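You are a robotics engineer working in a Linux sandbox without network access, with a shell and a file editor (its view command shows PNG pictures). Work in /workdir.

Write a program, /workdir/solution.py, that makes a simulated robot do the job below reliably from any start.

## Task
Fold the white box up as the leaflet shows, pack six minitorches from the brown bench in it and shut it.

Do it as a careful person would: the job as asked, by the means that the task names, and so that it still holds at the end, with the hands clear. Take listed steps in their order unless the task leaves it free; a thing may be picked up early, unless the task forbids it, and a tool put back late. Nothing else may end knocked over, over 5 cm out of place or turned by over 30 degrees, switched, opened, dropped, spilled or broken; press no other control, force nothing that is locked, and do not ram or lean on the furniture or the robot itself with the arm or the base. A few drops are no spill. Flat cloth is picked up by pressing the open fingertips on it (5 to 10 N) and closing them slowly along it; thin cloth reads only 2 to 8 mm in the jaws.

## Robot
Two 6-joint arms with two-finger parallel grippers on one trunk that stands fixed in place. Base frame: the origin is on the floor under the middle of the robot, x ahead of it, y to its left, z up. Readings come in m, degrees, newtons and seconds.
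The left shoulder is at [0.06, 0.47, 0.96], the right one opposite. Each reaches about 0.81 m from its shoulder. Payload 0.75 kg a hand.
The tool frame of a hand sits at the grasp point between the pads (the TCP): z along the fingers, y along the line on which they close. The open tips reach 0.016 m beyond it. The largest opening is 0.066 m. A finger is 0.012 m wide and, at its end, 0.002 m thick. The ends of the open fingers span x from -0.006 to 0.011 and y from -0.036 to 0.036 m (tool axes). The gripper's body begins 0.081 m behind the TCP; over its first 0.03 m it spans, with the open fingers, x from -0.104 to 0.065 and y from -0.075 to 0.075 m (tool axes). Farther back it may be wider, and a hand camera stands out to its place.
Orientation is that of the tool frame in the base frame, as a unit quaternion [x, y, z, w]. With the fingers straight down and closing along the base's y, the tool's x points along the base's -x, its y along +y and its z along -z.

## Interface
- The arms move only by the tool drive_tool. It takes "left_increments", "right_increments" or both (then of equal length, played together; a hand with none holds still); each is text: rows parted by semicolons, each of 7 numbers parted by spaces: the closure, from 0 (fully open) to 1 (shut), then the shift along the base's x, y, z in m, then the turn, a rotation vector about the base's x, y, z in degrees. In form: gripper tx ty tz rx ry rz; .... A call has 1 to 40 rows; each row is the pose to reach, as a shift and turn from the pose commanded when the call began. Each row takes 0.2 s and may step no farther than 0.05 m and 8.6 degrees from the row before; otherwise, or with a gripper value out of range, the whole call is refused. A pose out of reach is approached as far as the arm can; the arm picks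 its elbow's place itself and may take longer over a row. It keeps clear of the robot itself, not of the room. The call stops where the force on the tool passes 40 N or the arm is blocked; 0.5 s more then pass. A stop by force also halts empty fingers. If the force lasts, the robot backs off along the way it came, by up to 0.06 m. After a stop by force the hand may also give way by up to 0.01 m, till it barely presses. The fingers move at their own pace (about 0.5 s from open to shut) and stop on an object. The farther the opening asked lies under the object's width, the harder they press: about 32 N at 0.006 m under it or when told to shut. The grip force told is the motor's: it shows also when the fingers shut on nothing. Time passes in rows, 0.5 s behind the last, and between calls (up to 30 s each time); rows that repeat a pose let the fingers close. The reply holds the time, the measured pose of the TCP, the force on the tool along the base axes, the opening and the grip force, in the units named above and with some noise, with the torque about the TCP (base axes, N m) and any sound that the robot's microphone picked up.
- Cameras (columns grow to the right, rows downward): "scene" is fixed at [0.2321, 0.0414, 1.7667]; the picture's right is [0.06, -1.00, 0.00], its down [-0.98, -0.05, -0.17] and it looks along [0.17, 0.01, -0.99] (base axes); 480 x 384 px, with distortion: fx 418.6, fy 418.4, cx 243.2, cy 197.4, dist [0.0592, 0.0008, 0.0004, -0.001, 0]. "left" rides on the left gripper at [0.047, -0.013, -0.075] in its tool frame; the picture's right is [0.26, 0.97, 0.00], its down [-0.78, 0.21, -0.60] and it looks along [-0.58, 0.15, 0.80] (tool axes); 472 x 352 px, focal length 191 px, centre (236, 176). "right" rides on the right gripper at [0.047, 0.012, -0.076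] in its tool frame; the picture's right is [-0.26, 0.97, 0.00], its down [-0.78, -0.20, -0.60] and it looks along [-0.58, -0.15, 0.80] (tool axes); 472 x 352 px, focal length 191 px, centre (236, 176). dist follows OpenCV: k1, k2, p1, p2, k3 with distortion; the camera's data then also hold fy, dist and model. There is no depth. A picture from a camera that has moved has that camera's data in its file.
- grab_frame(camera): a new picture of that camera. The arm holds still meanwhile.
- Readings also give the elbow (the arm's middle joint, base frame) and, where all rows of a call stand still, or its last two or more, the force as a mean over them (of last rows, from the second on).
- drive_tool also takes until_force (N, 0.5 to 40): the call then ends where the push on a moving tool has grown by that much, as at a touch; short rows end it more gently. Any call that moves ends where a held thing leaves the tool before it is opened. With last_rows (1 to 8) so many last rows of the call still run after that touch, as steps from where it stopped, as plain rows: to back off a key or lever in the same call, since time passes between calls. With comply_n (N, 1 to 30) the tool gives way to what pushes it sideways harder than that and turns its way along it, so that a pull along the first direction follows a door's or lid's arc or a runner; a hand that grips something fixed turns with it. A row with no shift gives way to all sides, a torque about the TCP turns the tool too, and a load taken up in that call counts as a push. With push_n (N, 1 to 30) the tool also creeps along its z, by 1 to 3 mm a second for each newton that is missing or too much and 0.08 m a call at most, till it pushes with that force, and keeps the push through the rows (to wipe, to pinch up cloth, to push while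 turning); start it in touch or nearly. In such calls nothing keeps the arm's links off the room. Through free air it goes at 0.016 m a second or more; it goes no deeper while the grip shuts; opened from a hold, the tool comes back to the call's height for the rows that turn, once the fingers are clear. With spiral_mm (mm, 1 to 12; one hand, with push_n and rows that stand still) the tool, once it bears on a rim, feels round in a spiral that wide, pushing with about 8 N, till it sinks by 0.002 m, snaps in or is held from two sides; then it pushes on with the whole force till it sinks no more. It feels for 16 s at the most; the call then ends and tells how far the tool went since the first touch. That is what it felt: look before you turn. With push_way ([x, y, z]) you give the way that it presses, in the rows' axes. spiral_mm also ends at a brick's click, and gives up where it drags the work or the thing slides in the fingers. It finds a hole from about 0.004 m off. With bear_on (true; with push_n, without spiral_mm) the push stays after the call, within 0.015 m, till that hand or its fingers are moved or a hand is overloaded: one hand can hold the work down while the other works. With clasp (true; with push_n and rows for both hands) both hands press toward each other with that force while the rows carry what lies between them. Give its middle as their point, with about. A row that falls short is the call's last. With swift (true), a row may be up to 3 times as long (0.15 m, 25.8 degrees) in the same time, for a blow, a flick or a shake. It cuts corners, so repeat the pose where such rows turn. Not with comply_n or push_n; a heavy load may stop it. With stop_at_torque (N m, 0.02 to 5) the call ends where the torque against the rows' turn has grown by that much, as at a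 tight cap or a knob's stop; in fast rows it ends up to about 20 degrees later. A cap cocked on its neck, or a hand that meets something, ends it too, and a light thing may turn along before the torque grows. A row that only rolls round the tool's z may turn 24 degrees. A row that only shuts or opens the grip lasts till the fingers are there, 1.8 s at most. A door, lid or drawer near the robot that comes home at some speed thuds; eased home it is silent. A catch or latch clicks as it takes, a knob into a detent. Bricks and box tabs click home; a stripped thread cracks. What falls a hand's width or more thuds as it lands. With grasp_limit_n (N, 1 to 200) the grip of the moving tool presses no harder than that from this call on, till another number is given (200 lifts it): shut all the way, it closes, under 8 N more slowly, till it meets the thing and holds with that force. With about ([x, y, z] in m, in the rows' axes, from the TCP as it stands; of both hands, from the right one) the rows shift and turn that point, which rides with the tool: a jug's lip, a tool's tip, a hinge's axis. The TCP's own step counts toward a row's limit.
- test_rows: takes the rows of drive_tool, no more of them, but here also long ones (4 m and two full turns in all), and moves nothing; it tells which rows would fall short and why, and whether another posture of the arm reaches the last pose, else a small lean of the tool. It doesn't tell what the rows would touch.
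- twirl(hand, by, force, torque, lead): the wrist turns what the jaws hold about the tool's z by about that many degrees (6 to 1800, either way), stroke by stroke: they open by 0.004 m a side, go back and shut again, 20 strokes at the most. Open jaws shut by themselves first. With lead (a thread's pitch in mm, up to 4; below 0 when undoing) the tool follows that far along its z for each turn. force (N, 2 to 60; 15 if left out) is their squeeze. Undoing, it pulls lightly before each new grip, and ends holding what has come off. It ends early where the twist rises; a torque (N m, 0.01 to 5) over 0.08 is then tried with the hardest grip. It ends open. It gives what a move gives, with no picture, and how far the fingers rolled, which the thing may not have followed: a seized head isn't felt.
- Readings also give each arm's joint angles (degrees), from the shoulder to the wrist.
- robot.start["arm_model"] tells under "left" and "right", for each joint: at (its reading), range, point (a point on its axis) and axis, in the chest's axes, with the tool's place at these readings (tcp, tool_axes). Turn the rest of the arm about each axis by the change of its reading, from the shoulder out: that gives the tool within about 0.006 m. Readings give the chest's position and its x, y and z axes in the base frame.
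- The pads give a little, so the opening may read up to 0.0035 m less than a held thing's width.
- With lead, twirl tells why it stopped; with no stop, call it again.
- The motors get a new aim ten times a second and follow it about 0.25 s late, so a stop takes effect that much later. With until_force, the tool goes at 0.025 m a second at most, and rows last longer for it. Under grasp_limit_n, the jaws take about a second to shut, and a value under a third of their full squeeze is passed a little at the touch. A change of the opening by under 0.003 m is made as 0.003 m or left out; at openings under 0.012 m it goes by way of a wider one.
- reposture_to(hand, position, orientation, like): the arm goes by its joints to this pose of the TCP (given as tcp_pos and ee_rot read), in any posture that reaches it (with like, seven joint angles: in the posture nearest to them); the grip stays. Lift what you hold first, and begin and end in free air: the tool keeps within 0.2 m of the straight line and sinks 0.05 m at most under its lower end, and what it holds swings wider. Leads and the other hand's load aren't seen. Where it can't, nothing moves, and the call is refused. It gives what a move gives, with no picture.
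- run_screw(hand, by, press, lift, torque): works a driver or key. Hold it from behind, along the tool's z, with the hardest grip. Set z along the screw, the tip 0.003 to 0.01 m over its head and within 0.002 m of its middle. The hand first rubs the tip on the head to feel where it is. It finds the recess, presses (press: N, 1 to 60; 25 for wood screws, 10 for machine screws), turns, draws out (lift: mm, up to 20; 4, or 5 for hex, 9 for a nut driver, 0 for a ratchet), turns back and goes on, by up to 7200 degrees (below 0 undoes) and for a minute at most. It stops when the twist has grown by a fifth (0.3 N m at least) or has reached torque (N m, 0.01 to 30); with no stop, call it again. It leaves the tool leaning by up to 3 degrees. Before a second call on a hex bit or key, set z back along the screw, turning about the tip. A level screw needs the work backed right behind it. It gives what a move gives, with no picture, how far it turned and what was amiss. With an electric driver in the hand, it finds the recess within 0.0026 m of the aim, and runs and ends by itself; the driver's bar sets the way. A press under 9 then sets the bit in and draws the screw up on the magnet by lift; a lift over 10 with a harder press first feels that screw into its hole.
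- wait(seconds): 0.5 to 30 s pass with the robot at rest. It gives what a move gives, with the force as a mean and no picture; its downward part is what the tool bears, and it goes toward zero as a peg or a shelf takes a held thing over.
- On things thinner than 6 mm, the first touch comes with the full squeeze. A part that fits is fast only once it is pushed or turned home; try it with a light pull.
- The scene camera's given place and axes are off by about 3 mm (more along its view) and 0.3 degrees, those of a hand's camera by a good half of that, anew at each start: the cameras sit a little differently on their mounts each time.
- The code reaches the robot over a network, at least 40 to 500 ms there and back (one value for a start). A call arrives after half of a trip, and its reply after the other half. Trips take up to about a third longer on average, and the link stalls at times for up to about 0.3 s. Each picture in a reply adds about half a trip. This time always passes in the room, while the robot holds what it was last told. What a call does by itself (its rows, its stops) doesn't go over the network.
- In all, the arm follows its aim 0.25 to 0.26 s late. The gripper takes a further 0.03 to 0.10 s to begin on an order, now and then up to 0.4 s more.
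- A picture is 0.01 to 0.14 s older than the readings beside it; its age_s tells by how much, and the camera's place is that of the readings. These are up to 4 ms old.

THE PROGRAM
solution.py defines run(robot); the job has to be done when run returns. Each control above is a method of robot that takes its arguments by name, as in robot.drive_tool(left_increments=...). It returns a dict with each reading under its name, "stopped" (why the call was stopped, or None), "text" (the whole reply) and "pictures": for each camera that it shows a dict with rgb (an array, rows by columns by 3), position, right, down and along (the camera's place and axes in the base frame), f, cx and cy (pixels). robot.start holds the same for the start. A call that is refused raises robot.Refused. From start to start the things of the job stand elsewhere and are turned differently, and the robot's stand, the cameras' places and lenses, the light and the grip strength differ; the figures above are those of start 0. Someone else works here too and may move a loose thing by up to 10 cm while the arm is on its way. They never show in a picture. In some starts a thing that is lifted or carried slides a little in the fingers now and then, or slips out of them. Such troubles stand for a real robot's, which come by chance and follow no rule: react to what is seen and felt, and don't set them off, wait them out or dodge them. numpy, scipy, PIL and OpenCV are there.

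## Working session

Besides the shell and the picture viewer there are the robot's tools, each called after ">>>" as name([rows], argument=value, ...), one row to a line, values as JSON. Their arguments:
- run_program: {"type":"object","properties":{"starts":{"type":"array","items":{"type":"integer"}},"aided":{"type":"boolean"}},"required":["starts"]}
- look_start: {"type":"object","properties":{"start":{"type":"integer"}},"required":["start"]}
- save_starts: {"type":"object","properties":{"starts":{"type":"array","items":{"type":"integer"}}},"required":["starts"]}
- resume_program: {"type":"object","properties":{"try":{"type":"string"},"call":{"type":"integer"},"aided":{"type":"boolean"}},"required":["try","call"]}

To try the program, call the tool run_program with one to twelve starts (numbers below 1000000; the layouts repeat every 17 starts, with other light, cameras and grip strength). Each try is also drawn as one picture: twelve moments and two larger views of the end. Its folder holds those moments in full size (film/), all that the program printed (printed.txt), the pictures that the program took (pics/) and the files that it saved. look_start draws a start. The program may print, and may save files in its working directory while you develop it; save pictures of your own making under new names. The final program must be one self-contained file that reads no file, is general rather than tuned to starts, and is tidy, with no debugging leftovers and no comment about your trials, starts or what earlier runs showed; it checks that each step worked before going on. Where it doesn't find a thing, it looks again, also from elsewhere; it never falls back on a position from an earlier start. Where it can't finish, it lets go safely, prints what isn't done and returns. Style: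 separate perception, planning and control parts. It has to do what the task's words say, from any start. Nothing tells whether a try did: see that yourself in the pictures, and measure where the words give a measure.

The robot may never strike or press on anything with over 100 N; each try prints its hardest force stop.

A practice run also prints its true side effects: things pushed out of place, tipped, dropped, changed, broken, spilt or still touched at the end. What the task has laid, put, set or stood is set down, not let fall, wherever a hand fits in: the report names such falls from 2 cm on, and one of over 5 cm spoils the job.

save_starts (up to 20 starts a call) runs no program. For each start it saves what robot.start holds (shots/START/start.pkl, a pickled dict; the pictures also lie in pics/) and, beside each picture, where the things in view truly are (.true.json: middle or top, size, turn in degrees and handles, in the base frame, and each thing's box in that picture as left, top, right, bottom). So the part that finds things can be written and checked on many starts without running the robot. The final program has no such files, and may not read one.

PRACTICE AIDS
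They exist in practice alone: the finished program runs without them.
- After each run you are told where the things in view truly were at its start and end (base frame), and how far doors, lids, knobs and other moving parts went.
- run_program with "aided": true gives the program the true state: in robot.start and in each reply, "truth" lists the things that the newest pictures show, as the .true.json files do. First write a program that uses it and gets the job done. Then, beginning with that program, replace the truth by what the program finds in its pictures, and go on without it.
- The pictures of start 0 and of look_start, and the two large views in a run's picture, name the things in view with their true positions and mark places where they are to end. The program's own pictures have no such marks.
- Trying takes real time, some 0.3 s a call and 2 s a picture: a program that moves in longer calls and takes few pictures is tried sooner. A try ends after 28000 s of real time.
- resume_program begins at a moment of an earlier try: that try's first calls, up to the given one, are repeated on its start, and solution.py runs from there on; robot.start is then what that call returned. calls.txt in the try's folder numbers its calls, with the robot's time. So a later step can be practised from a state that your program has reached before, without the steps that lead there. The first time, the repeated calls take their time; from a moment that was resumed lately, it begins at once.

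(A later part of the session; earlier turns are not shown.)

```bash
cd /workdir && sed -n 1,400p src/e_job.py
```

```text
# ======================================================================================
# The job
# ======================================================================================

PARK = {side: gaze([0.26, 0.52 * sign, 1.05], 0) for side, sign in zip(HANDS, (1, -1))}
BOX_LOOKOUTS = [("left", gaze([0.29, 0.2, 1.03], 0)), ("scene", None), ("left", gaze([0.38, 0.33, 1.12], -90, 6)),
                ("right", gaze([0.32, -0.08, 1.03], 90, 6))]
TORCH_LOOKOUTS = [("scene", None), ("right", gaze([0.4, -0.25, 1.09], 90, 6)), ("right", gaze([0.32, -0.13, 1.1], 0, 6)),
                  ("left", gaze([0.3, 0.16, 1.08], -45, 6))]
EAR_PLACE, ROLL_PLACE = lying(0.385, 0.23, 0), lying(0.335, 0.12, 0)
SIDES = ("near side", "far side")
TORCHES = 6
TRIES = 4


class Skills:
    """What all parts of the job share: looking for the box, getting about, letting go and trying again."""

    def __init__(self, rig):
        self.rig, self.belief = rig, rig.belief

    def box(self):
        return self.belief.box()

    def obstacles(self, side, but=()):
        other = other_hand(side)
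        arm = self.rig.arms[other]
        return np.concatenate([rim_points(self.belief.frames(), but),
                               body_points(arm_bodies(arm.chain, arm.q, self.rig.tool(other), arm.gap)[:7])])

    def fly(self, side, end):
        arm = self.rig.arms[side]
        if np.abs(self.rig.solve(side, end.T) - arm.goal).max() > 0.02 or end.gap not in (None, arm.asked_gap):
            self.rig.go(side, *airway(self.belief, side, arm.goal, arm.gap, end, self.obstacles(side)))

    def view_from(self, camera, lookout):
        """A picture from a lookout, with what other hands there are out of the way."""
        for side in HANDS:
            if side != camera:
                self.fly(side, PARK[side])
        if lookout:
            self.fly(camera, lookout)
        return self.rig.picture(camera)

    def begin(self):
        rig, start = self.rig, self.rig.robot.start
        for side in HANDS:
            self.belief.mounts[side] = find_mount(View(side, start["pictures"][side]))
            rig.anchor(side, PARK[side].T)
        self.belief.place_box(EAR_PLACE)
        lookouts = sorted(BOX_LOOKOUTS, key=lambda lookout: lookout[0] != "scene")
        if not any(self.belief.search(self.view_from(*lookout), rig.q(), rig.gaps(), 180) for lookout in lookouts):
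            raise Trouble("the box is not to be seen")
        self.belief.follow(self.view_from(*BOX_LOOKOUTS[-1]), rig.q(), rig.gaps())
        self.survey()

    def survey(self):
        """Find the box, from one lookout after another; gives the picture that showed it."""
        rig, belief = self.rig, self.belief
        for lookout in BOX_LOOKOUTS * 2:
            view = self.view_from(*lookout)
            if belief.follow(view, rig.q(), rig.gaps()) or belief.search(view, rig.q(), rig.gaps(), 60):
                return view
        raise Trouble("the box is not to be seen")

    def sight(self, side):
        """Make sure with a hand's camera of where the box is."""
        if not any(self.belief.follow(self.rig.picture(side), self.rig.q(), self.rig.gaps()) for _ in range(2)):
            raise Trouble("the box is not where it was")

    def approach(self, side, way):
        """Fly to the first of the stations that way() gives and look; gives the stations as they then are."""
        for _ in range(3):
            first = way()[0]
            self.fly(side, first)
            self.sight(side)
            stations = way()
            if np.linalg.norm((stations[0].T - first.T)[:3, 3]) < 0.012:
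                break
        return stations

    def check_grip(self, side, what, least=1.0, most=7.0):
        if not least < self.rig.arms[side].gap / MM < most:
            raise Trouble("the %s hand does not hold the %s" % (side, what))

    def release(self, side, gap=30, away=80):
        """Ease off, open and draw the hand back along its fingers."""
        here = Station(self.rig.aimed(side))
        self.rig.go(side, here, drawn_back(here, 0, gap), drawn_back(here, away))
        self.belief.loosen_box(3 * MM)

    def back_off(self):
        """Let go of everything, whatever the hands were at."""
        for side in HANDS[::-1]:
            for away in (70, 30, 0) if self.rig.tool(side)[2, 3] < BENCH + 0.25 else ():
                try:
                    self.release(side, min(self.rig.arms[side].gap / MM + 18, 66), away)
                    break
                except self.rig.troubles:
                    continue
        self.belief.loosen_box(0.01)

    def carry_out(self, what, act, is_done):
        """Do a step and check it; after a mishap, let go, look and try again."""
        for _ in range(TRIES):
            try:
                act()
                self.survey()
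                if is_done():
                    return
                print("Not yet done: %s." % what)
            except self.rig.troubles as trouble:
                print("A mishap (%s): %s." % (what, trouble))
                self.back_off()
                self.survey()
        raise Trouble("it did not work in %d tries" % TRIES)

    def follow_grip(self, side, box, held):
        """The box is where the hand has taken it; it was at box when the hand was at held."""
        T = self.rig.tool(side) @ inverse(held) @ box
        yaw = np.arctan2(T[1, 0] - T[0, 1], T[0, 0] + T[1, 1])
        spot = carry(self.rig.tool(side), TIP) - _about_z(yaw) @ carry(inverse(box) @ held, TIP)
        self.belief.place_box(lying(spot[0], spot[1], yaw), 3 * MM)

    def take_side(self, names, places, goal):
        """Take a side wall with the left hand, so that it can go on to the goal; gives that grip, by the box's pose."""
        name, along, flip = choose(self.belief, "left", list(itertools.product(names, places, (1, -1))),
                                   lambda option: [wall_grip(box, *option) for box in (self.box(), goal)], self.obstacles("left"),
                                   lambda option: 0.5 * wall_grip(goal, *option).T[1, 0])

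        def grip(box, **how):
            return wall_grip(box, name, along, flip, **how)

        def way():
            box = self.box()
            out = box[:3, :3] @ PANELS[name].outward * np.clip((90 - self.belief.angle(name)) / 2, 0, 12)
            gap = 30 + 2.2 * np.linalg.norm(out)
            return [shifted(grip(box), out + 70 * UP, gap), shifted(grip(box), out), grip(box, gap=14), grip(box, gap=0, dwell=2)]

        self.rig.go("left", *self.approach("left", way), grasp_limit_n=30)
        self.tell("side held")  #dev
        self.check_grip("left", name)
        return grip

    def bring_box(self, goal):
        """Slide the box to where the work on it is within reach, unless it is there."""
        for _ in range(3):
            off = inverse(goal) @ self.box()
            if np.linalg.norm(off[:2, 3]) < 0.014 and abs(heading(off)) < np.radians(5):
                return
            grip = self.take_side([name for name in SIDES if self.belief.angle(name) > 50], (0, 35, -35), goal)
            self.rig.go("left", raised(grip(self.box()).T, 2), raised(grip(goal).T, 2, step=15), grip(goal, dwell=1))
            self.belief.place_box(goal, 8 * MM)
            self.release("left", 36)
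            self.survey()


class Folding(Skills):
    """The steps of the leaflet, up to the open box."""

    EARS = {"front": (126, 114, 140, 78), "back": (130, 123, 165, 89)}
    ROLLED = {"front": 89.7, "ridge": 89.7, "inner": 89.7}

    # ---- side walls

    def flat_sides(self):
        return [name for name in SIDES if self.belief.angle(name) < 56]

    def plan_lever(self, names):
        levers = [Lever(*option) for option in itertools.product(names, (-30, 0, 30, 55), (0, -12, 12, -24, 24), (1, -1))]
        return choose(self.belief, "left", levers, lambda lever: lever.extremes(self.box()), self.obstacles("left"),
                      lambda lever: abs(lever.tilt) / 30 + 10 * (lever.name == "far side"))

    def stroke(self, lever, rest):
        """Pinch a wall's edge and lean with it; gives False, with the pinch kept, where the edge slides up by itself."""
        rig, flat, span = self.rig, rest < 8, lever.span(rest)
        rig.go("left", lever.at_edge(self.box(), rest, 5, 14), lever.at_edge(self.box(), rest, 5, 4, step=5))
        rig.settle("left")
        if flat:
            rig.go("left", lever.at_edge(self.box(), rest, 5, 0, 3, step=3), lever.at_edge(self.box(), rest, -3.5, 0, 3, step=3))
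            self.belief.shift_box(-3.5 * MM * (self.box() @ lever.local)[:3, 0])
        box, lean = self.box(), lever.level() if flat else 1
        rig.go("left", lever.at(box, lean, span + 5 * (not flat), 20, step=3), lever.at(box, lean, span - 2, 20, gap=span - 11, dwell=3),
               grasp_limit_n=9)
        self.tell("pinched")  #dev
        if rest > 22 and rig.squeeze("left") < 5:
            return False
        press = 20 + np.clip(0.8 * (22 - rig.force("left")[2]), -3, 10)
        gap = rig.arms["left"].gap / MM
        leans = np.r_[lean, lean + 1.5, np.linspace(lean + 4, lever.STROKE, 9)]
        way = [lever.at(box, degrees, gap - 0.3 * k, press, inset=lever.INSET - (span - 2 - gap).clip(0, 5), gap=max(span - 14.3 - 3.3 * k, 5))
               for k, degrees in enumerate(leans)]
        way[-1].dwell = 20
        rig.go("left", *way, unbroken=True)
        self.tell("stroke")  #dev
        gap = max(rig.arms["left"].gap / MM + 4, 30)
        rig.go("left", lever.at(box, 24, gap, 8), lever.at(box, 24, gap, height=5), lever.at(box, 20, 66, height=8),
               lever.at(box, 0, 66, height=45))
        self.belief.loosen_box(4 * MM)
        return True

    def crease(self, name):
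        """Fold a flat side wall up and past upright, so that it stays up; ends holding it."""
        rig, belief = self.rig, self.belief
        for _ in range(8):
            lever = self.plan_lever([name])
            self.approach("left", lambda: [raised(lever.at_edge(self.box(), 0, 5, 75).T, 0, 66)])
            rest = max(belief.angle(name), 0)
            belief.suspect(*[{name: degrees} for degrees in (20, 0, 40, 62)])
            if self.stroke(lever, rest):
                continue
            box = self.box()
            rig.go("left", lever.at(box, 0, lever.span(rest) - 13, 12), lever.at(box, 0, 8, 9, inset=2),
                   lever.at(box, 0, 3, 5, inset=1.5, gap=0, dwell=3), grasp_limit_n=20)
            self.tell("closed")  #dev
            if 1.2 * MM < rig.arms["left"].gap < 7 * MM:
                rig.go("left", lever.at(box, 34, 3, 4, 0.5, 2, gap=0, dwell=20))
                self.tell("overbent")  #dev
                belief.expect({name: 67}, 4)
                return lever
            self.leave_side(lever)
        raise Trouble("the %s does not come up" % name)

    def leave_side(self, lever):
        box = self.box()
        self.rig.go("left", lever.at(box, 0, 3, 0, 0.5, 1.5, gap=0), lever.at(box, 0, 12, 0, 3, 2), lever.at(box, 0, 34, 0, 6, 2),
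                    lever.at(box, 0, 40, 0, 25, 4), lever.at(box, 0, 40, 0, 80, 4))
        self.belief.loosen_box(3 * MM)

    def fold_sides(self):
        """The first wall is folded where the box lies; by it the box is taken to where the next one is within reach."""
        def place(flat):
            return pose([0.02 * (flat == ["near side"]), 0, 0]) @ EAR_PLACE

        for _ in self.flat_sides():
            flat = self.flat_sides()
            if len(flat) == 1:
                self.bring_box(place(flat))
            lever = self.crease(self.plan_lever(flat).name)
            start, goal = self.box(), place(self.flat_sides())
            self.rig.go("left", lever.at(start, 0, 3, 0, 0.5, 1.5, gap=0), lever.at(start, 0, 3, 0, 3, 1.5, gap=0),
                        lever.at(goal, 0, 3, 0, 3, 1.5, gap=0, step=15), lever.at(goal, 0, 3, 0, 0.5, 1.5, gap=0, dwell=1))
            self.belief.place_box(goal, 5 * MM)
            self.leave_side(lever)
            self.survey()

    # ---- ears

    def hold_down(self, spot, R):
        """Stations that press shut fingers on the card."""
        drop = -((np.vstack([finger_corners(0, sign) for sign in (1, -1)]) - TIP) @ R.T)[:, 2].min() / MM
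        return [station(self.box(), (*spot, TOP + drop + height), R, gap=0, push=DOWN * press, step=step)
                for height, press, step in ((80, 0, 30), (12, 0, 30), (0, 0, 5), (0, 12, 5))]

    def ear_way(self, name, flip):
        """Stations that take an ear by its top, turn it in past square and leave it."""
        box, (sx, sy) = self.box(), np.sign(PANELS[name].outline[0])
        height, along, most, rest = self.EARS[name.split()[1]]
        now, out = int(max(self.belief.angle(name), 0)), sx * box[:3, 0]

        def at(degrees, **how):
            frame = unfold({PANELS[name].parent: 90, name: degrees}, box)[name]
            return pinching(frame, (sx * height, sy * along), (-sx, 0), flip, **how)

        return ([shifted(at(now), 12 * out + 70 * UP, 56), shifted(at(now), 12 * out), at(now, gap=14), at(now, gap=0, dwell=2)],
                [at(degrees) for degrees in range(now + 20, most, 20)] + [at(most, dwell=12)],
                [*[at(degrees) for degrees in range(most - 20, rest + 10, -20)], at(rest + 4), shifted(at(rest + 2), 2 * out, 26),
                 shifted(at(rest + 2), 6 * out + 60 * UP)])

    def fold_ear(self, name):
        rig, belief = self.rig, self.belief
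        self.bring_box(EAR_PLACE)
        flip = max((1, -1), key=lambda flip: room_along(belief.chains["left"], sum(self.ear_way(name, flip), [])))
        swept = body_points([body for s in self.ear_way(name, flip)[1] for body in hand_bodies(s.T, 0)])
        spot = (65 if name.startswith("near") else -60, -172)
        R = choose(belief, "right", [hand_axes(0, *option) for option in itertools.product((-12, 0, 12), (28, 35), (1, -1))],
                   lambda R: self.hold_down(spot, R)[2:3], swept)
        rig.go("right", *self.approach("right", lambda: self.hold_down(spot, R)))
        self.tell("held")  #dev
        rig.go("left", *self.approach("left", lambda: self.ear_way(name, flip)[0]), grasp_limit_n=20)
        self.tell("took " + name)  #dev
        self.check_grip("left", name)
        _, bend, leave = self.ear_way(name, flip)
        belief.suspect(*[{name: degrees} for degrees in (0, 30, 55, 80)])
        rig.go("left", *bend)
        self.tell("bent")  #dev
        self.check_grip("left", name)
        rig.go("left", *leave)
        belief.expect({name: self.EARS[name.split()[1]][-1]}, 4)
        self.release("right", None, 60)

    # ---- front wall

    def is_rolled(self):
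        return all(abs(self.belief.angle(name) - 90) < 12 for name in ("front", "ridge"))

    def fold_front(self):
        if self.is_rolled():
            return
        rig, belief, flat = self.rig, self.belief, self.belief.angle("front") < 35
        self.bring_box(EAR_PLACE if flat else ROLL_PLACE)
        grip = self.take_side(["far side"], [35], ROLL_PLACE)
        start = self.box()
        rollers = [Roller(*option) for option in itertools.product((-10, 5, 20), (-8, -16, -24), (1, -1))]
        walls = rim_points(unfold({"near side": 90, "far side": 90, **self.ROLLED}, ROLL_PLACE))
        roller = choose(belief, "right", rollers,
                        lambda roller: [roller.under(start, 0, 0, 22), roller.fork(ROLL_PLACE, 6, 44, -92, 4), roller.fork(ROLL_PLACE, 6, 9, lean=4)],
                        np.vstack([walls, body_points(hand_bodies(grip(ROLL_PLACE).T, 0))]), lambda roller: abs(roller.tilt) / 60)
        if flat:
            self.raise_front(grip, roller)
        else:
            rig.go("left", grip(start, push=[0, -2, -14]))
            self.fly("right", roller.under(start, 25, 15, shift=(0, -20, 0)))
        belief.suspect({"front": 50, "ridge": 50, "inner": 45}, {"front": 50, "ridge": 45, "inner": 10},
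                       {"front": 80, "ridge": 60, "inner": 50}, self.ROLLED)
        self.roll_front(roller)
        self.fly("right", PARK["right"])
        self.release("left")

    def raise_front(self, grip, roller):
        """Tip the box to get a finger under the inner wall, and take it along to where that is rolled."""
        rig, start, goal = self.rig, self.box(), ROLL_PLACE
        self.fly("right", roller.under(start, 0, 0, 22, (0, -25, 50)))
        rig.move(left=[grip(tipped(start, 22), step=12)], right=[roller.under(start, 0, 0, 22, (0, -25, -5))])
        self.tell("lifted")  #dev
        self.check_grip("left", "far side")
        self.belief.suspect(*[{"front": front, "ridge": front / 3, "inner": front / 3} for front in (0, 18)])
        rig.go("right", roller.under(start, 0, 0, 22, (0, 0, -5), step=8), roller.under(start, 7, 6, 22, force=1, step=8))
        steps = ((start, 16, 10, 15), (start, 26, 13, 8), (start, 36, 15, 1), (goal, 36, 15, 1))
        rig.duet([grip(tipped(box, tip), step=12, push=-1.5 * box[:3, 1]) for box, _, _, tip in steps],
                 [roller.under(box, front, curl, tip, force=2, step=12) for box, front, curl, tip in steps])
        rig.go("left", grip(goal, push=[0, -2, 0]), grip(goal, push=[0, -2, -14]))
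        self.follow_grip("left", goal, grip(goal).T)
        self.tell("raised")  #dev
        self.check_grip("left", "far side")

    def roll_front(self, roller):
        """Roll the inner wall over the ears and down inside; a rocking finger lets the ears spring home."""
        rig, box = self.rig, self.box()
        rig.go("right", *[roller.over(box, front, 18, lean, 0, 2) for front, lean in ((50, 54), (64, 50), (78, 45), (91, 40))],
               *[roller.over(box, 91, curl, lean, 52, 3) for curl, lean in ((30, 34), (45, 28), (60, 23), (75, 18), (90, 14))])
        self.tell("swept")  #dev
        for _ in range(4):
            rig.go("right", *[roller.over(box, 91, curl, 12, 50, force, dwell=1) for curl, force in ((100, 4), (85, 2)) * 8])
            self.tell("dithered")  #dev
            rig.go("right", roller.fork(box, 36, 46, -94, 8, 3), roller.fork(box, 24, 43, -93, 6, 4, dwell=3))
            self.tell("astride")  #dev
            if rig.error("right")[2] < 9 * MM:
                break
        else:
            raise Trouble("the inner wall is jammed on an ear")
        rig.go("right", roller.fork(box, 14, 42, -92, 4, 3), roller.fork(box, 6, 42, -91, 4, 2, dwell=2))
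        rig.go("right", *[roller.fork(box, 6, gap, -88.5, 5, dwell=1) for gap in (32, 22, 14)], roller.pinch(box, 6, 6, dwell=3),
               grasp_limit_n=200)
        self.tell("pinched")  #dev
        self.check_grip("right", "rolled wall", 6, 14)
        for _ in range(4):
            rig.go("right", roller.pinch(box, 6, 0, 12, dwell=1), roller.pinch(box, 6), roller.pinch(box, 6, gap=15, dwell=1),
                   roller.pinch(box, 22, 3, gap=15))
            heard = rig.reply["text"]
            rig.go("right", roller.pinch(box, 22, 3, dwell=4), roller.pinch(box, 18, 0, 22, dwell=1), roller.pinch(box, 8, -3, 22),
                   grasp_limit_n=14)
            self.tell("slid")  #dev
            if "click" in heard + rig.reply["text"]:
                self.belief.expect(self.ROLLED, 4)
                break
        rig.go("right", roller.pinch(box, 6))
        self.belief.shift_box(box[:3, 1] * np.clip(rig.error("right") @ box[:3, 1], -4 * MM, 4 * MM))
        self.release("right", 30, 70)
        self.press_ridge()
        self.belief.expect({name: 89.7 for name in (*SIDES, "near front ear", "far front ear")}, 5)

    def press_ridge(self):
        rig, box = self.rig, self.box()

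        def way(option):
            return [station(box, (0, -82.5, height), hand_axes(0, *option), gap=0, push=DOWN * press, step=step, dwell=dwell)
                    for height, press, step, dwell in ((80, 0, SWING, 0), (62, 0, 8, 0), (53, 22, 4, 10), (53, 0, 4, 0), (80, 0, 30, 0))]

        stations = way(choose(self.belief, "right", list(itertools.product((8, 16, 24, 32), (0,), (1, -1))), way, self.obstacles("right"),
                              lambda option: option[0] / 30))
        rig.go("right", *stations[:2])
        rig.settle("right")
        rig.go("right", *stations[2:])

    # ---- lid, wings and flap

    def take_front(self):
        """Take the rolled wall with the right hand; gives that grip, by the box's pose."""
        self.belief.expect({name: 89.7 for name in (*self.ROLLED, *SIDES, "near front ear", "far front ear")}, 0.01)
        self.bring_box(ROLL_PLACE)
        option = choose(self.belief, "right", list(itertools.product((-10, -40), (-10, -20, -30), (1, -1))),
                        lambda option: [front_grip(self.box(), *option)], self.obstacles("right"),
                        lambda option: -option[1] / 60 - option[0] / 100)

        def grip(box, **how):
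            return front_grip(box, *option, **how)
```

```bash
cd /workdir && sed -n 400,730p src/e_job.py
```

```text
        def way():
            box = self.box()
            return [drawn_back(grip(box), 75, 34), drawn_back(grip(box), 0, 34, 12), grip(box, gap=0, dwell=2)]

        self.rig.go("right", *self.approach("right", way), grasp_limit_n=200)
        self.tell("front held")  #dev
        self.check_grip("right", "front wall", 6, 12)
        return grip

    def raise_lid(self):
        """Tip the box to get a finger under the flap, and swing the back wall up by it."""
        rig, front = self.rig, self.take_front()
        box = self.box()

        def way(option):
            def at(*angles, **how):
                return under_flap(box, *option, *angles, **how)
            return [at(0, along=348, height=130), at(0, along=348, height=12), at(0, height=12, step=10),
                    *[at(back) for back in (12, 25, 40, 55, 70, 85)], at(91, 10), at(91, 18, dwell=12), at(85, 10), at(70, 8), at(52, 8)]

        stations = way(choose(self.belief, "left", list(itertools.product((0, -12, 12), (1, -1))), way, self.obstacles("left"),
                              lambda option: abs(option[0]) / 30))
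        self.fly("left", stations[0])
        self.belief.suspect({"back": 38, "lid": 7}, {"back": 0, "lid": 0}, {"back": 20, "lid": 4})
        rig.go("right", front(tipped(box, 14, "front"), push=2 * DOWN, step=10))
        self.tell("tipped")  #dev
        self.check_grip("right", "front wall", 6, 12)
        rig.go("left", *stations[1:3])
        rig.move(left=stations[3:4], right=[front(box, push=2 * DOWN, step=10), front(box, push=8 * DOWN)])
        rig.go("left", *stations[4:-3])
        self.tell("up")  #dev
        rig.go("left", *stations[-3:], drawn_back(stations[-1], 70))
        self.release("right")

    def bend(self, name, yaw, grip, options, cost, most):
        """Turn the box so that a wing or the flap is within reach, take that by its edge and overbend it.

        grip(box, angles, option) gives the station that holds it.
        """
        rig, belief, front = self.rig, self.belief, self.take_front()
        goal = ROLL_PLACE @ pose(R=turn(UP, yaw))
        rig.go("right", front(self.box()), front(goal, step=15), front(goal, push=8 * DOWN))
        belief.place_box(goal, 4 * MM)

        def way(option):
            box, rest = self.box(), belief.angles()

            def at(degrees, **how):
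                return grip(box, {**rest, name: degrees}, option, **how)

            now = rest[name]
            return [drawn_back(at(now), 55, 60), drawn_back(at(now), 20), at(now, step=15), at(now, gap=14), at(now, gap=0, dwell=2),
                    *[at(degrees) for degrees in range(int(now) + 20, most, 20)], at(most, dwell=15),
                    *[at(share * most) for share in (0.85, 0.7, 0.55)]]

        option = choose(belief, "left", options, way, self.obstacles("left", ("flap",)), cost)
        stations = self.approach("left", lambda: way(option))
        rig.go("left", *stations[:2])
        rig.settle("left")
        rig.go("left", *stations[2:5], grasp_limit_n=200)
        self.tell("took " + name + str(option))  #dev
        self.check_grip("left", name)
        belief.suspect(*[{name: share * most} for share in (0.55, 0.36, 0.18, 0)])
        rig.go("left", *stations[5:-3])
        self.tell("bent")  #dev
        self.check_grip("left", name)
        rig.go("left", *stations[-3:])
        self.release("left", 24, 60)
        belief.expect({name: 0.55 * most}, 3)
        for other, sigma in (("back", 3), ("lid", 3), ("flap", 7)):
            belief.expect({other: belief.angle(other)}, sigma)
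        rig.go("right", front(goal), front(ROLL_PLACE, step=15))
        belief.place_box(ROLL_PLACE, 4 * MM)
        self.release("right")

    def fold_wing(self, name):
        self.bend(name, 3 if name == "far wing" else -11, lambda box, angles, option, **how: wing_grip(box, name, angles, *option, **how),
                  list(itertools.product((24, 29), (1, -1))), lambda option: abs(option[0] - 29) / 20, 163)

    def fold_flap(self):
        self.bend("flap", 0, lambda box, angles, option, **how: flap_grip(box, angles, *option, **how),
                  list(itertools.product((0, 10, 20), (1, -1))), lambda option: option[0] / 40, 125)


class Packing(Skills):
    """Moves the torches: out of the way of the folding, and into the box."""

    def is_inside(self, torch):
        return (np.abs(carry(inverse(self.box()), torch[:3, 3])[:2]) < [0.1, 0.083]).all()

    def torches_in(self, view):
        found = find_torches(view, self.belief.camera(view, self.rig.q()))
        return [(T, whole) for T, whole in found if np.linalg.norm(T[:2, 3] - [0.4, 0]) < 0.5]

    def loose_torches(self, count):
        """The torches on the bench, from one lookout after another till so many show whole."""
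        best = []
        for lookout in TORCH_LOOKOUTS:
            found = [(T, whole) for T, whole in self.torches_in(self.view_from(*lookout)) if not self.is_inside(T)]
            best = max(best, found, key=lambda found: sum(1 + whole for _, whole in found))
            if sum(whole for _, whole in best) >= count:
                break
        return [T for T, _ in best]

    def packed_torches(self):
        view = self.survey()
        if view.name != "left":
            view = self.view_from(*BOX_LOOKOUTS[0])
        return [pose([0, 0, CARD]) @ T for T, _ in self.torches_in(view) if self.is_inside(T)]

    def pick(self, side, torch, hold, lean):
        """Grip a torch; gives where it lay, or None if the hand is empty and clear again."""
        rig = self.rig
        hover = torch_grip(torch, *hold, lean, HOVER, gap=66)
        self.fly(side, hover)
        near = [(not whole, k, T) for k, (T, whole) in enumerate(self.torches_in(rig.picture(side))) if is_near(T, torch, 0.025, 20)]
        if not near:
            print("! not seen")  #dev
            return None
        seen = lying(*min(near)[2][:2, 3], heading(min(near)[2]), torch[2, 3])
        torch = min((seen, seen @ HALF_TURN), key=lambda T: angle_between(T, torch))
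        rig.go(side, torch_grip(torch, *hold, lean, 24, gap=44))
        rig.settle(side, within=1.5 * MM)
        rig.go(side, torch_grip(torch, *hold, lean, step=10), torch_grip(torch, *hold, lean, gap=0, dwell=1), grasp_limit_n=200)
        self.tell("gripped %s %s %s" % (hold, lean, min(near)[0]))  #dev
        if 0.014 < rig.arms[side].gap < 0.034:
            return torch
        rig.go(side, torch_grip(torch, *hold, lean, gap=44), hover)
        return None

    def lay(self, side, target, hold, lean):
        rig, gap = self.rig, self.rig.arms[side].gap / MM + 9
        rig.settle(side, within=1.5 * MM)
        rig.go(side, torch_grip(target, *hold, lean, 8, step=15), torch_grip(target, *hold, lean, -1, step=4, dwell=1),
               torch_grip(target, *hold, lean, -1, gap=gap, dwell=2))
        self.tell("laid")  #dev
        rig.go(side, torch_grip(target, *hold, lean, HOVER + 15, step=15))

    def transfer(self, side, torch, plan):
        """Take up a torch and lay it on its target; where the way is barred, it is put back."""
        rig, (hold, lean, target, last_lean), box = self.rig, plan, self.box()
        torch = self.pick(side, torch, hold, lean)
        if torch is None:
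            return
        height = 64 if self.is_inside(target) else 27
        try:
            rig.go(side, torch_grip(torch, *hold, lean, height, step=15), torch_grip(target, *hold, last_lean, height, step=25), unbroken=True)
            self.tell("carried")  #dev
            if rig.arms[side].gap < 0.012:
                rig.go(side, drawn_back(Station(rig.tool(side)), 60))
                return
            if self.is_inside(target):
                self.sight(side)
                target = self.box() @ inverse(box) @ target
            rig.go(side, torch_grip(target, *hold, last_lean, height))
        except rig.troubles:
            if rig.arms[side].gap > 0.012:
                rig.go(side, torch_grip(torch, *hold, lean, height, step=25))
                self.lay(side, torch, hold, lean)
            raise
        self.lay(side, target, hold, last_lean)

    def move(self, torch, targets, points):
        """Try to lay a torch on the best of some targets; gives False if neither hand has a way to."""
        for side in HANDS if any(map(self.is_inside, targets)) else HANDS[::-1]:
            plan = plan_transfer(self.belief, side, torch, targets, points)
            if plan:
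                self.fly(other_hand(side), PARK[other_hand(side)])
                self.transfer(side, torch, plan)
                return True
        return False

    def points_without(self, torch, torches):
        return np.vstack([rim_points(self.belief.frames()), torch_points([T for T in torches if T is not torch])])

    def in_the_way(self, torches):
        """The torches that lie where the box is folded."""
        return [T for T in torches if (carry(T, TORCH.corners)[:, :2] * [-1, 1] > [-0.5, ROLL_PLACE[1, 3] - 0.126]).all(1).any()]

    def make_room(self):
        for _ in range(TORCHES + TRIES):
            torches = self.loose_torches(TORCHES)
            if not self.in_the_way(torches):
                return
            torch = self.in_the_way(torches)[0]
            points = self.points_without(torch, torches)
            spots = free_spots(np.arange(0.31, 0.58, 0.02), np.arange(-0.06, -0.21, -0.02), points)
            spots.sort(key=lambda T: np.linalg.norm((T - torch)[:2, 3]))
            if not self.move(torch, spots[:24:2], points):
                raise Trouble("a torch lies in the way and cannot be put aside")
        raise Trouble("a torch still lies in the way")

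    def pack_one(self, torch, place, points):
        """Take a torch to a place in the box or, if no one hand reaches both, to the bench's middle; gives False if there is no way."""
        if self.move(torch, [place], points):
            return True
        spots = free_spots((0.37, 0.33, 0.41, 0.3), (-0.02, -0.05, 0.0, -0.08), points)
        relays = (T for T in spots if not is_near(T, torch, 0.02, 20) and plan_transfer(self.belief, "left", T, [place], points))
        return self.move(torch, list(itertools.islice(relays, 8)), points)

    def pack(self):
        """Fill the places from the back; a torch that has come to lie askew in the box is laid again."""
        relays = 0
        for _ in range(4 * TORCHES):
            self.bring_box(ROLL_PLACE)
            packed = self.packed_torches()
            places = [self.box() @ place for place in PLACES]
            askew = [T for T in packed if not any(is_near(T, place, 0.011, 14) for place in places) and relays < TRIES]
            loose = self.loose_torches(TORCHES - len(packed)) if len(packed) < TORCHES else []
            print("torches", [tuple(np.round([*carry(inverse(self.box()), T[:3, 3])[:2] * 1000, (np.degrees(heading(inverse(self.box()) @ T)) + 90) % 180 - 90]).astype(int).tolist()) for T in packed + loose])  #dev
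            for torch in askew + sorted(loose, key=lambda T: np.linalg.norm((T - places[0])[:2, 3])):
                taken = torch_points([T for T in packed if T is not torch])
                free = [place for place in places if is_free(place, taken, [0.038, 0.017])]
                free = free or sorted(places, key=lambda place: -min(np.linalg.norm((T - place)[:2, 3]) for T in packed if T is not torch))
                if self.pack_one(torch, free[0], self.points_without(torch, packed + loose)):
                    relays += self.is_inside(torch)
                    break
            else:
                if len(packed) >= TORCHES:
                    return
                raise Trouble("%d torches are packed, and no other is seen within reach" % len(packed))
        raise Trouble("the torches do not all stay in the box")


class Shutting(Skills):
    """The last step of the leaflet."""

    def is_shut(self):
        back, lid = self.belief.angle("back"), self.belief.angle("lid")
        return abs(back - 90) < 8 and abs(back + lid - 180) < 5

    def lay_lid_over(self):
        """While the right hand keeps the box in place, the left brings the lid half down and stays behind the back wall."""
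        rig, belief = self.rig, self.belief

        def hook(flip):
            box = self.box()
            return [horn(box, flip, -60, 30, 40), horn(box, flip, -15, 8, 40), horn(box, flip, 8, 6, 40, step=8),
                    horn(box, flip, 8, 0, 20, push=4 * DOWN, step=4, dwell=2)]

        def push(flip):
            box, first = self.box(), on_lid(self.box(), flip, 35, 7, 120, 30)
            return [shifted(first, [0, 30, 40], 0), first,
                    *[on_lid(box, flip, *at, step=12) for at in ((68, 11, 120), (88, 15, 110), (90, 30, 80), (90, 45, 54))],
                    behind_lid(box, flip, 12, 42, 42, 66), behind_lid(box, flip, 4, 40, 40, 64, step=4, push=2 * DOWN, dwell=2)]

        right = max((1, -1), key=lambda flip: room_along(belief.chains["right"], hook(flip)))
        left = max((1, -1), key=lambda flip: room_along(belief.chains["left"], push(flip)))
        self.fly("left", push(left)[0])
        rig.go("right", *self.approach("right", lambda: hook(right)))
        self.tell("horn")  #dev
        along = self.box()[:3, 1]
        belief.shift_box(along * np.clip(rig.error("right") @ along, -4 * MM, 4 * MM))
        box, stations = self.box(), push(left)
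        belief.suspect({"back": 50, "lid": 45}, {"back": 88, "lid": 92}, {"back": 50, "lid": 25}, {"back": 37, "lid": 7},
                       {"back": 85, "lid": 75}, {"back": 70, "lid": 45})
        rig.go("left", *stations[:-1])
        self.tell("up")  #dev
        rig.go("right", horn(box, right, 8, 0, 30), horn(box, right, -45, 5, 30, step=12), horn(box, right, -70, 50, 64))
        rig.go("left", stations[-1])
        self.tell("behind")  #dev
        return left, right

    def shut(self):
        """The right hand takes the lid's edge between two fingertips, bends the flap in behind the inner wall and presses."""
        if self.is_shut():
            return
        self.bring_box(ROLL_PLACE)
        rig, (left, flip) = self.rig, self.lay_lid_over()
        box = self.box()
        along, first = box[:3, 1], near_edge(box, flip, 45, 30, 64, step=15)
        rig.go("right", shifted(first, [0, -45, 35]), first,
               *[near_edge(box, flip, lid, lean, 64, step=8) for lid, lean in ((55, 26), (65, 22), (73, 19))])
        self.tell("low")  #dev
        rig.go("right", round_edge(box, flip, 73, 69, 22, step=5), round_edge(box, flip, 74, 90, 22, step=4, push=1.5 * along),
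               round_edge(box, flip, 75, 112, 21, step=4, push=3 * along, dwell=2))
        self.tell("pushed")  #dev
        rig.go("right", round_edge(box, flip, 80, 112, 17, step=4, push=3 * along + DOWN, dwell=2))
        self.tell("in")  #dev
        rig.go("right", near_edge(box, flip, 80, 20, 28, step=4, push=DOWN), near_edge(box, flip, 81, 12, 52, step=4, push=DOWN, dwell=1),
               near_edge(box, flip, 90, 12, 52, 14, step=3), near_edge(box, flip, 90, 12, 52, 14, push=5 * DOWN, dwell=4))
        self.tell("pressed")  #dev
        rig.go("left", behind_lid(box, left, 30, 70, 40, 66), behind_lid(box, left, 110, 130, 40, 66))
        rig.go("right", near_edge(box, flip, 90, 12, 52, 14), near_edge(box, flip, 90, 12, 52, 14, 40, step=3),
               shifted(near_edge(box, flip, 90, 30, 66), [0, -70, 60]))
        self.belief.loosen_box(4 * MM)


def steps_of(rig):
    """The steps of the job in their order: what it is, how it is done, and how it shows to be done."""
    folding, packing, shutting = Folding(rig), Packing(rig), Shutting(rig)

    def folded(name, least):
        return lambda: rig.belief.angle(name) > least

    make_room = ("make room for the box", packing.make_room, lambda: True)
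    return [make_room, ("fold up the side walls", folding.fold_sides, lambda: not folding.flat_sides()),
            *[("fold in the " + name, functools.partial(folding.fold_ear, name), folded(name, 60))
              for name in ("far back ear", "far front ear", "near back ear", "near front ear")],
            make_room, ("fold up the front wall and roll it", folding.fold_front, folding.is_rolled),
            ("raise the back wall and the lid", folding.raise_lid, folded("back", 27)),
            *[("fold in the " + name, functools.partial(folding.fold_wing, name), folded(name, 78)) for name in ("far wing", "near wing")],
            ("fold in the flap", folding.fold_flap, folded("flap", 55)),
            ("pack six torches", packing.pack, lambda: True), ("shut the box", shutting.shut, shutting.is_shut)]


def run(robot):
    rig = Rig(robot)
    skills, steps = Skills(rig), steps_of(rig)
    try:
        skills.begin()
        while steps:
            skills.carry_out(*steps[0])
            del steps[0]
        print("The box is folded, packed and shut.")
    except rig.troubles as trouble:
        print("Giving up: %s. Not done: %s." % (trouble, "; ".join(step[0] for step in steps)))
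        skills.back_off()
    for side in HANDS:
        try:
            skills.fly(side, PARK[side])
        except rig.troubles as trouble:
            print("The %s hand is not parked: %s." % (side, trouble))
```

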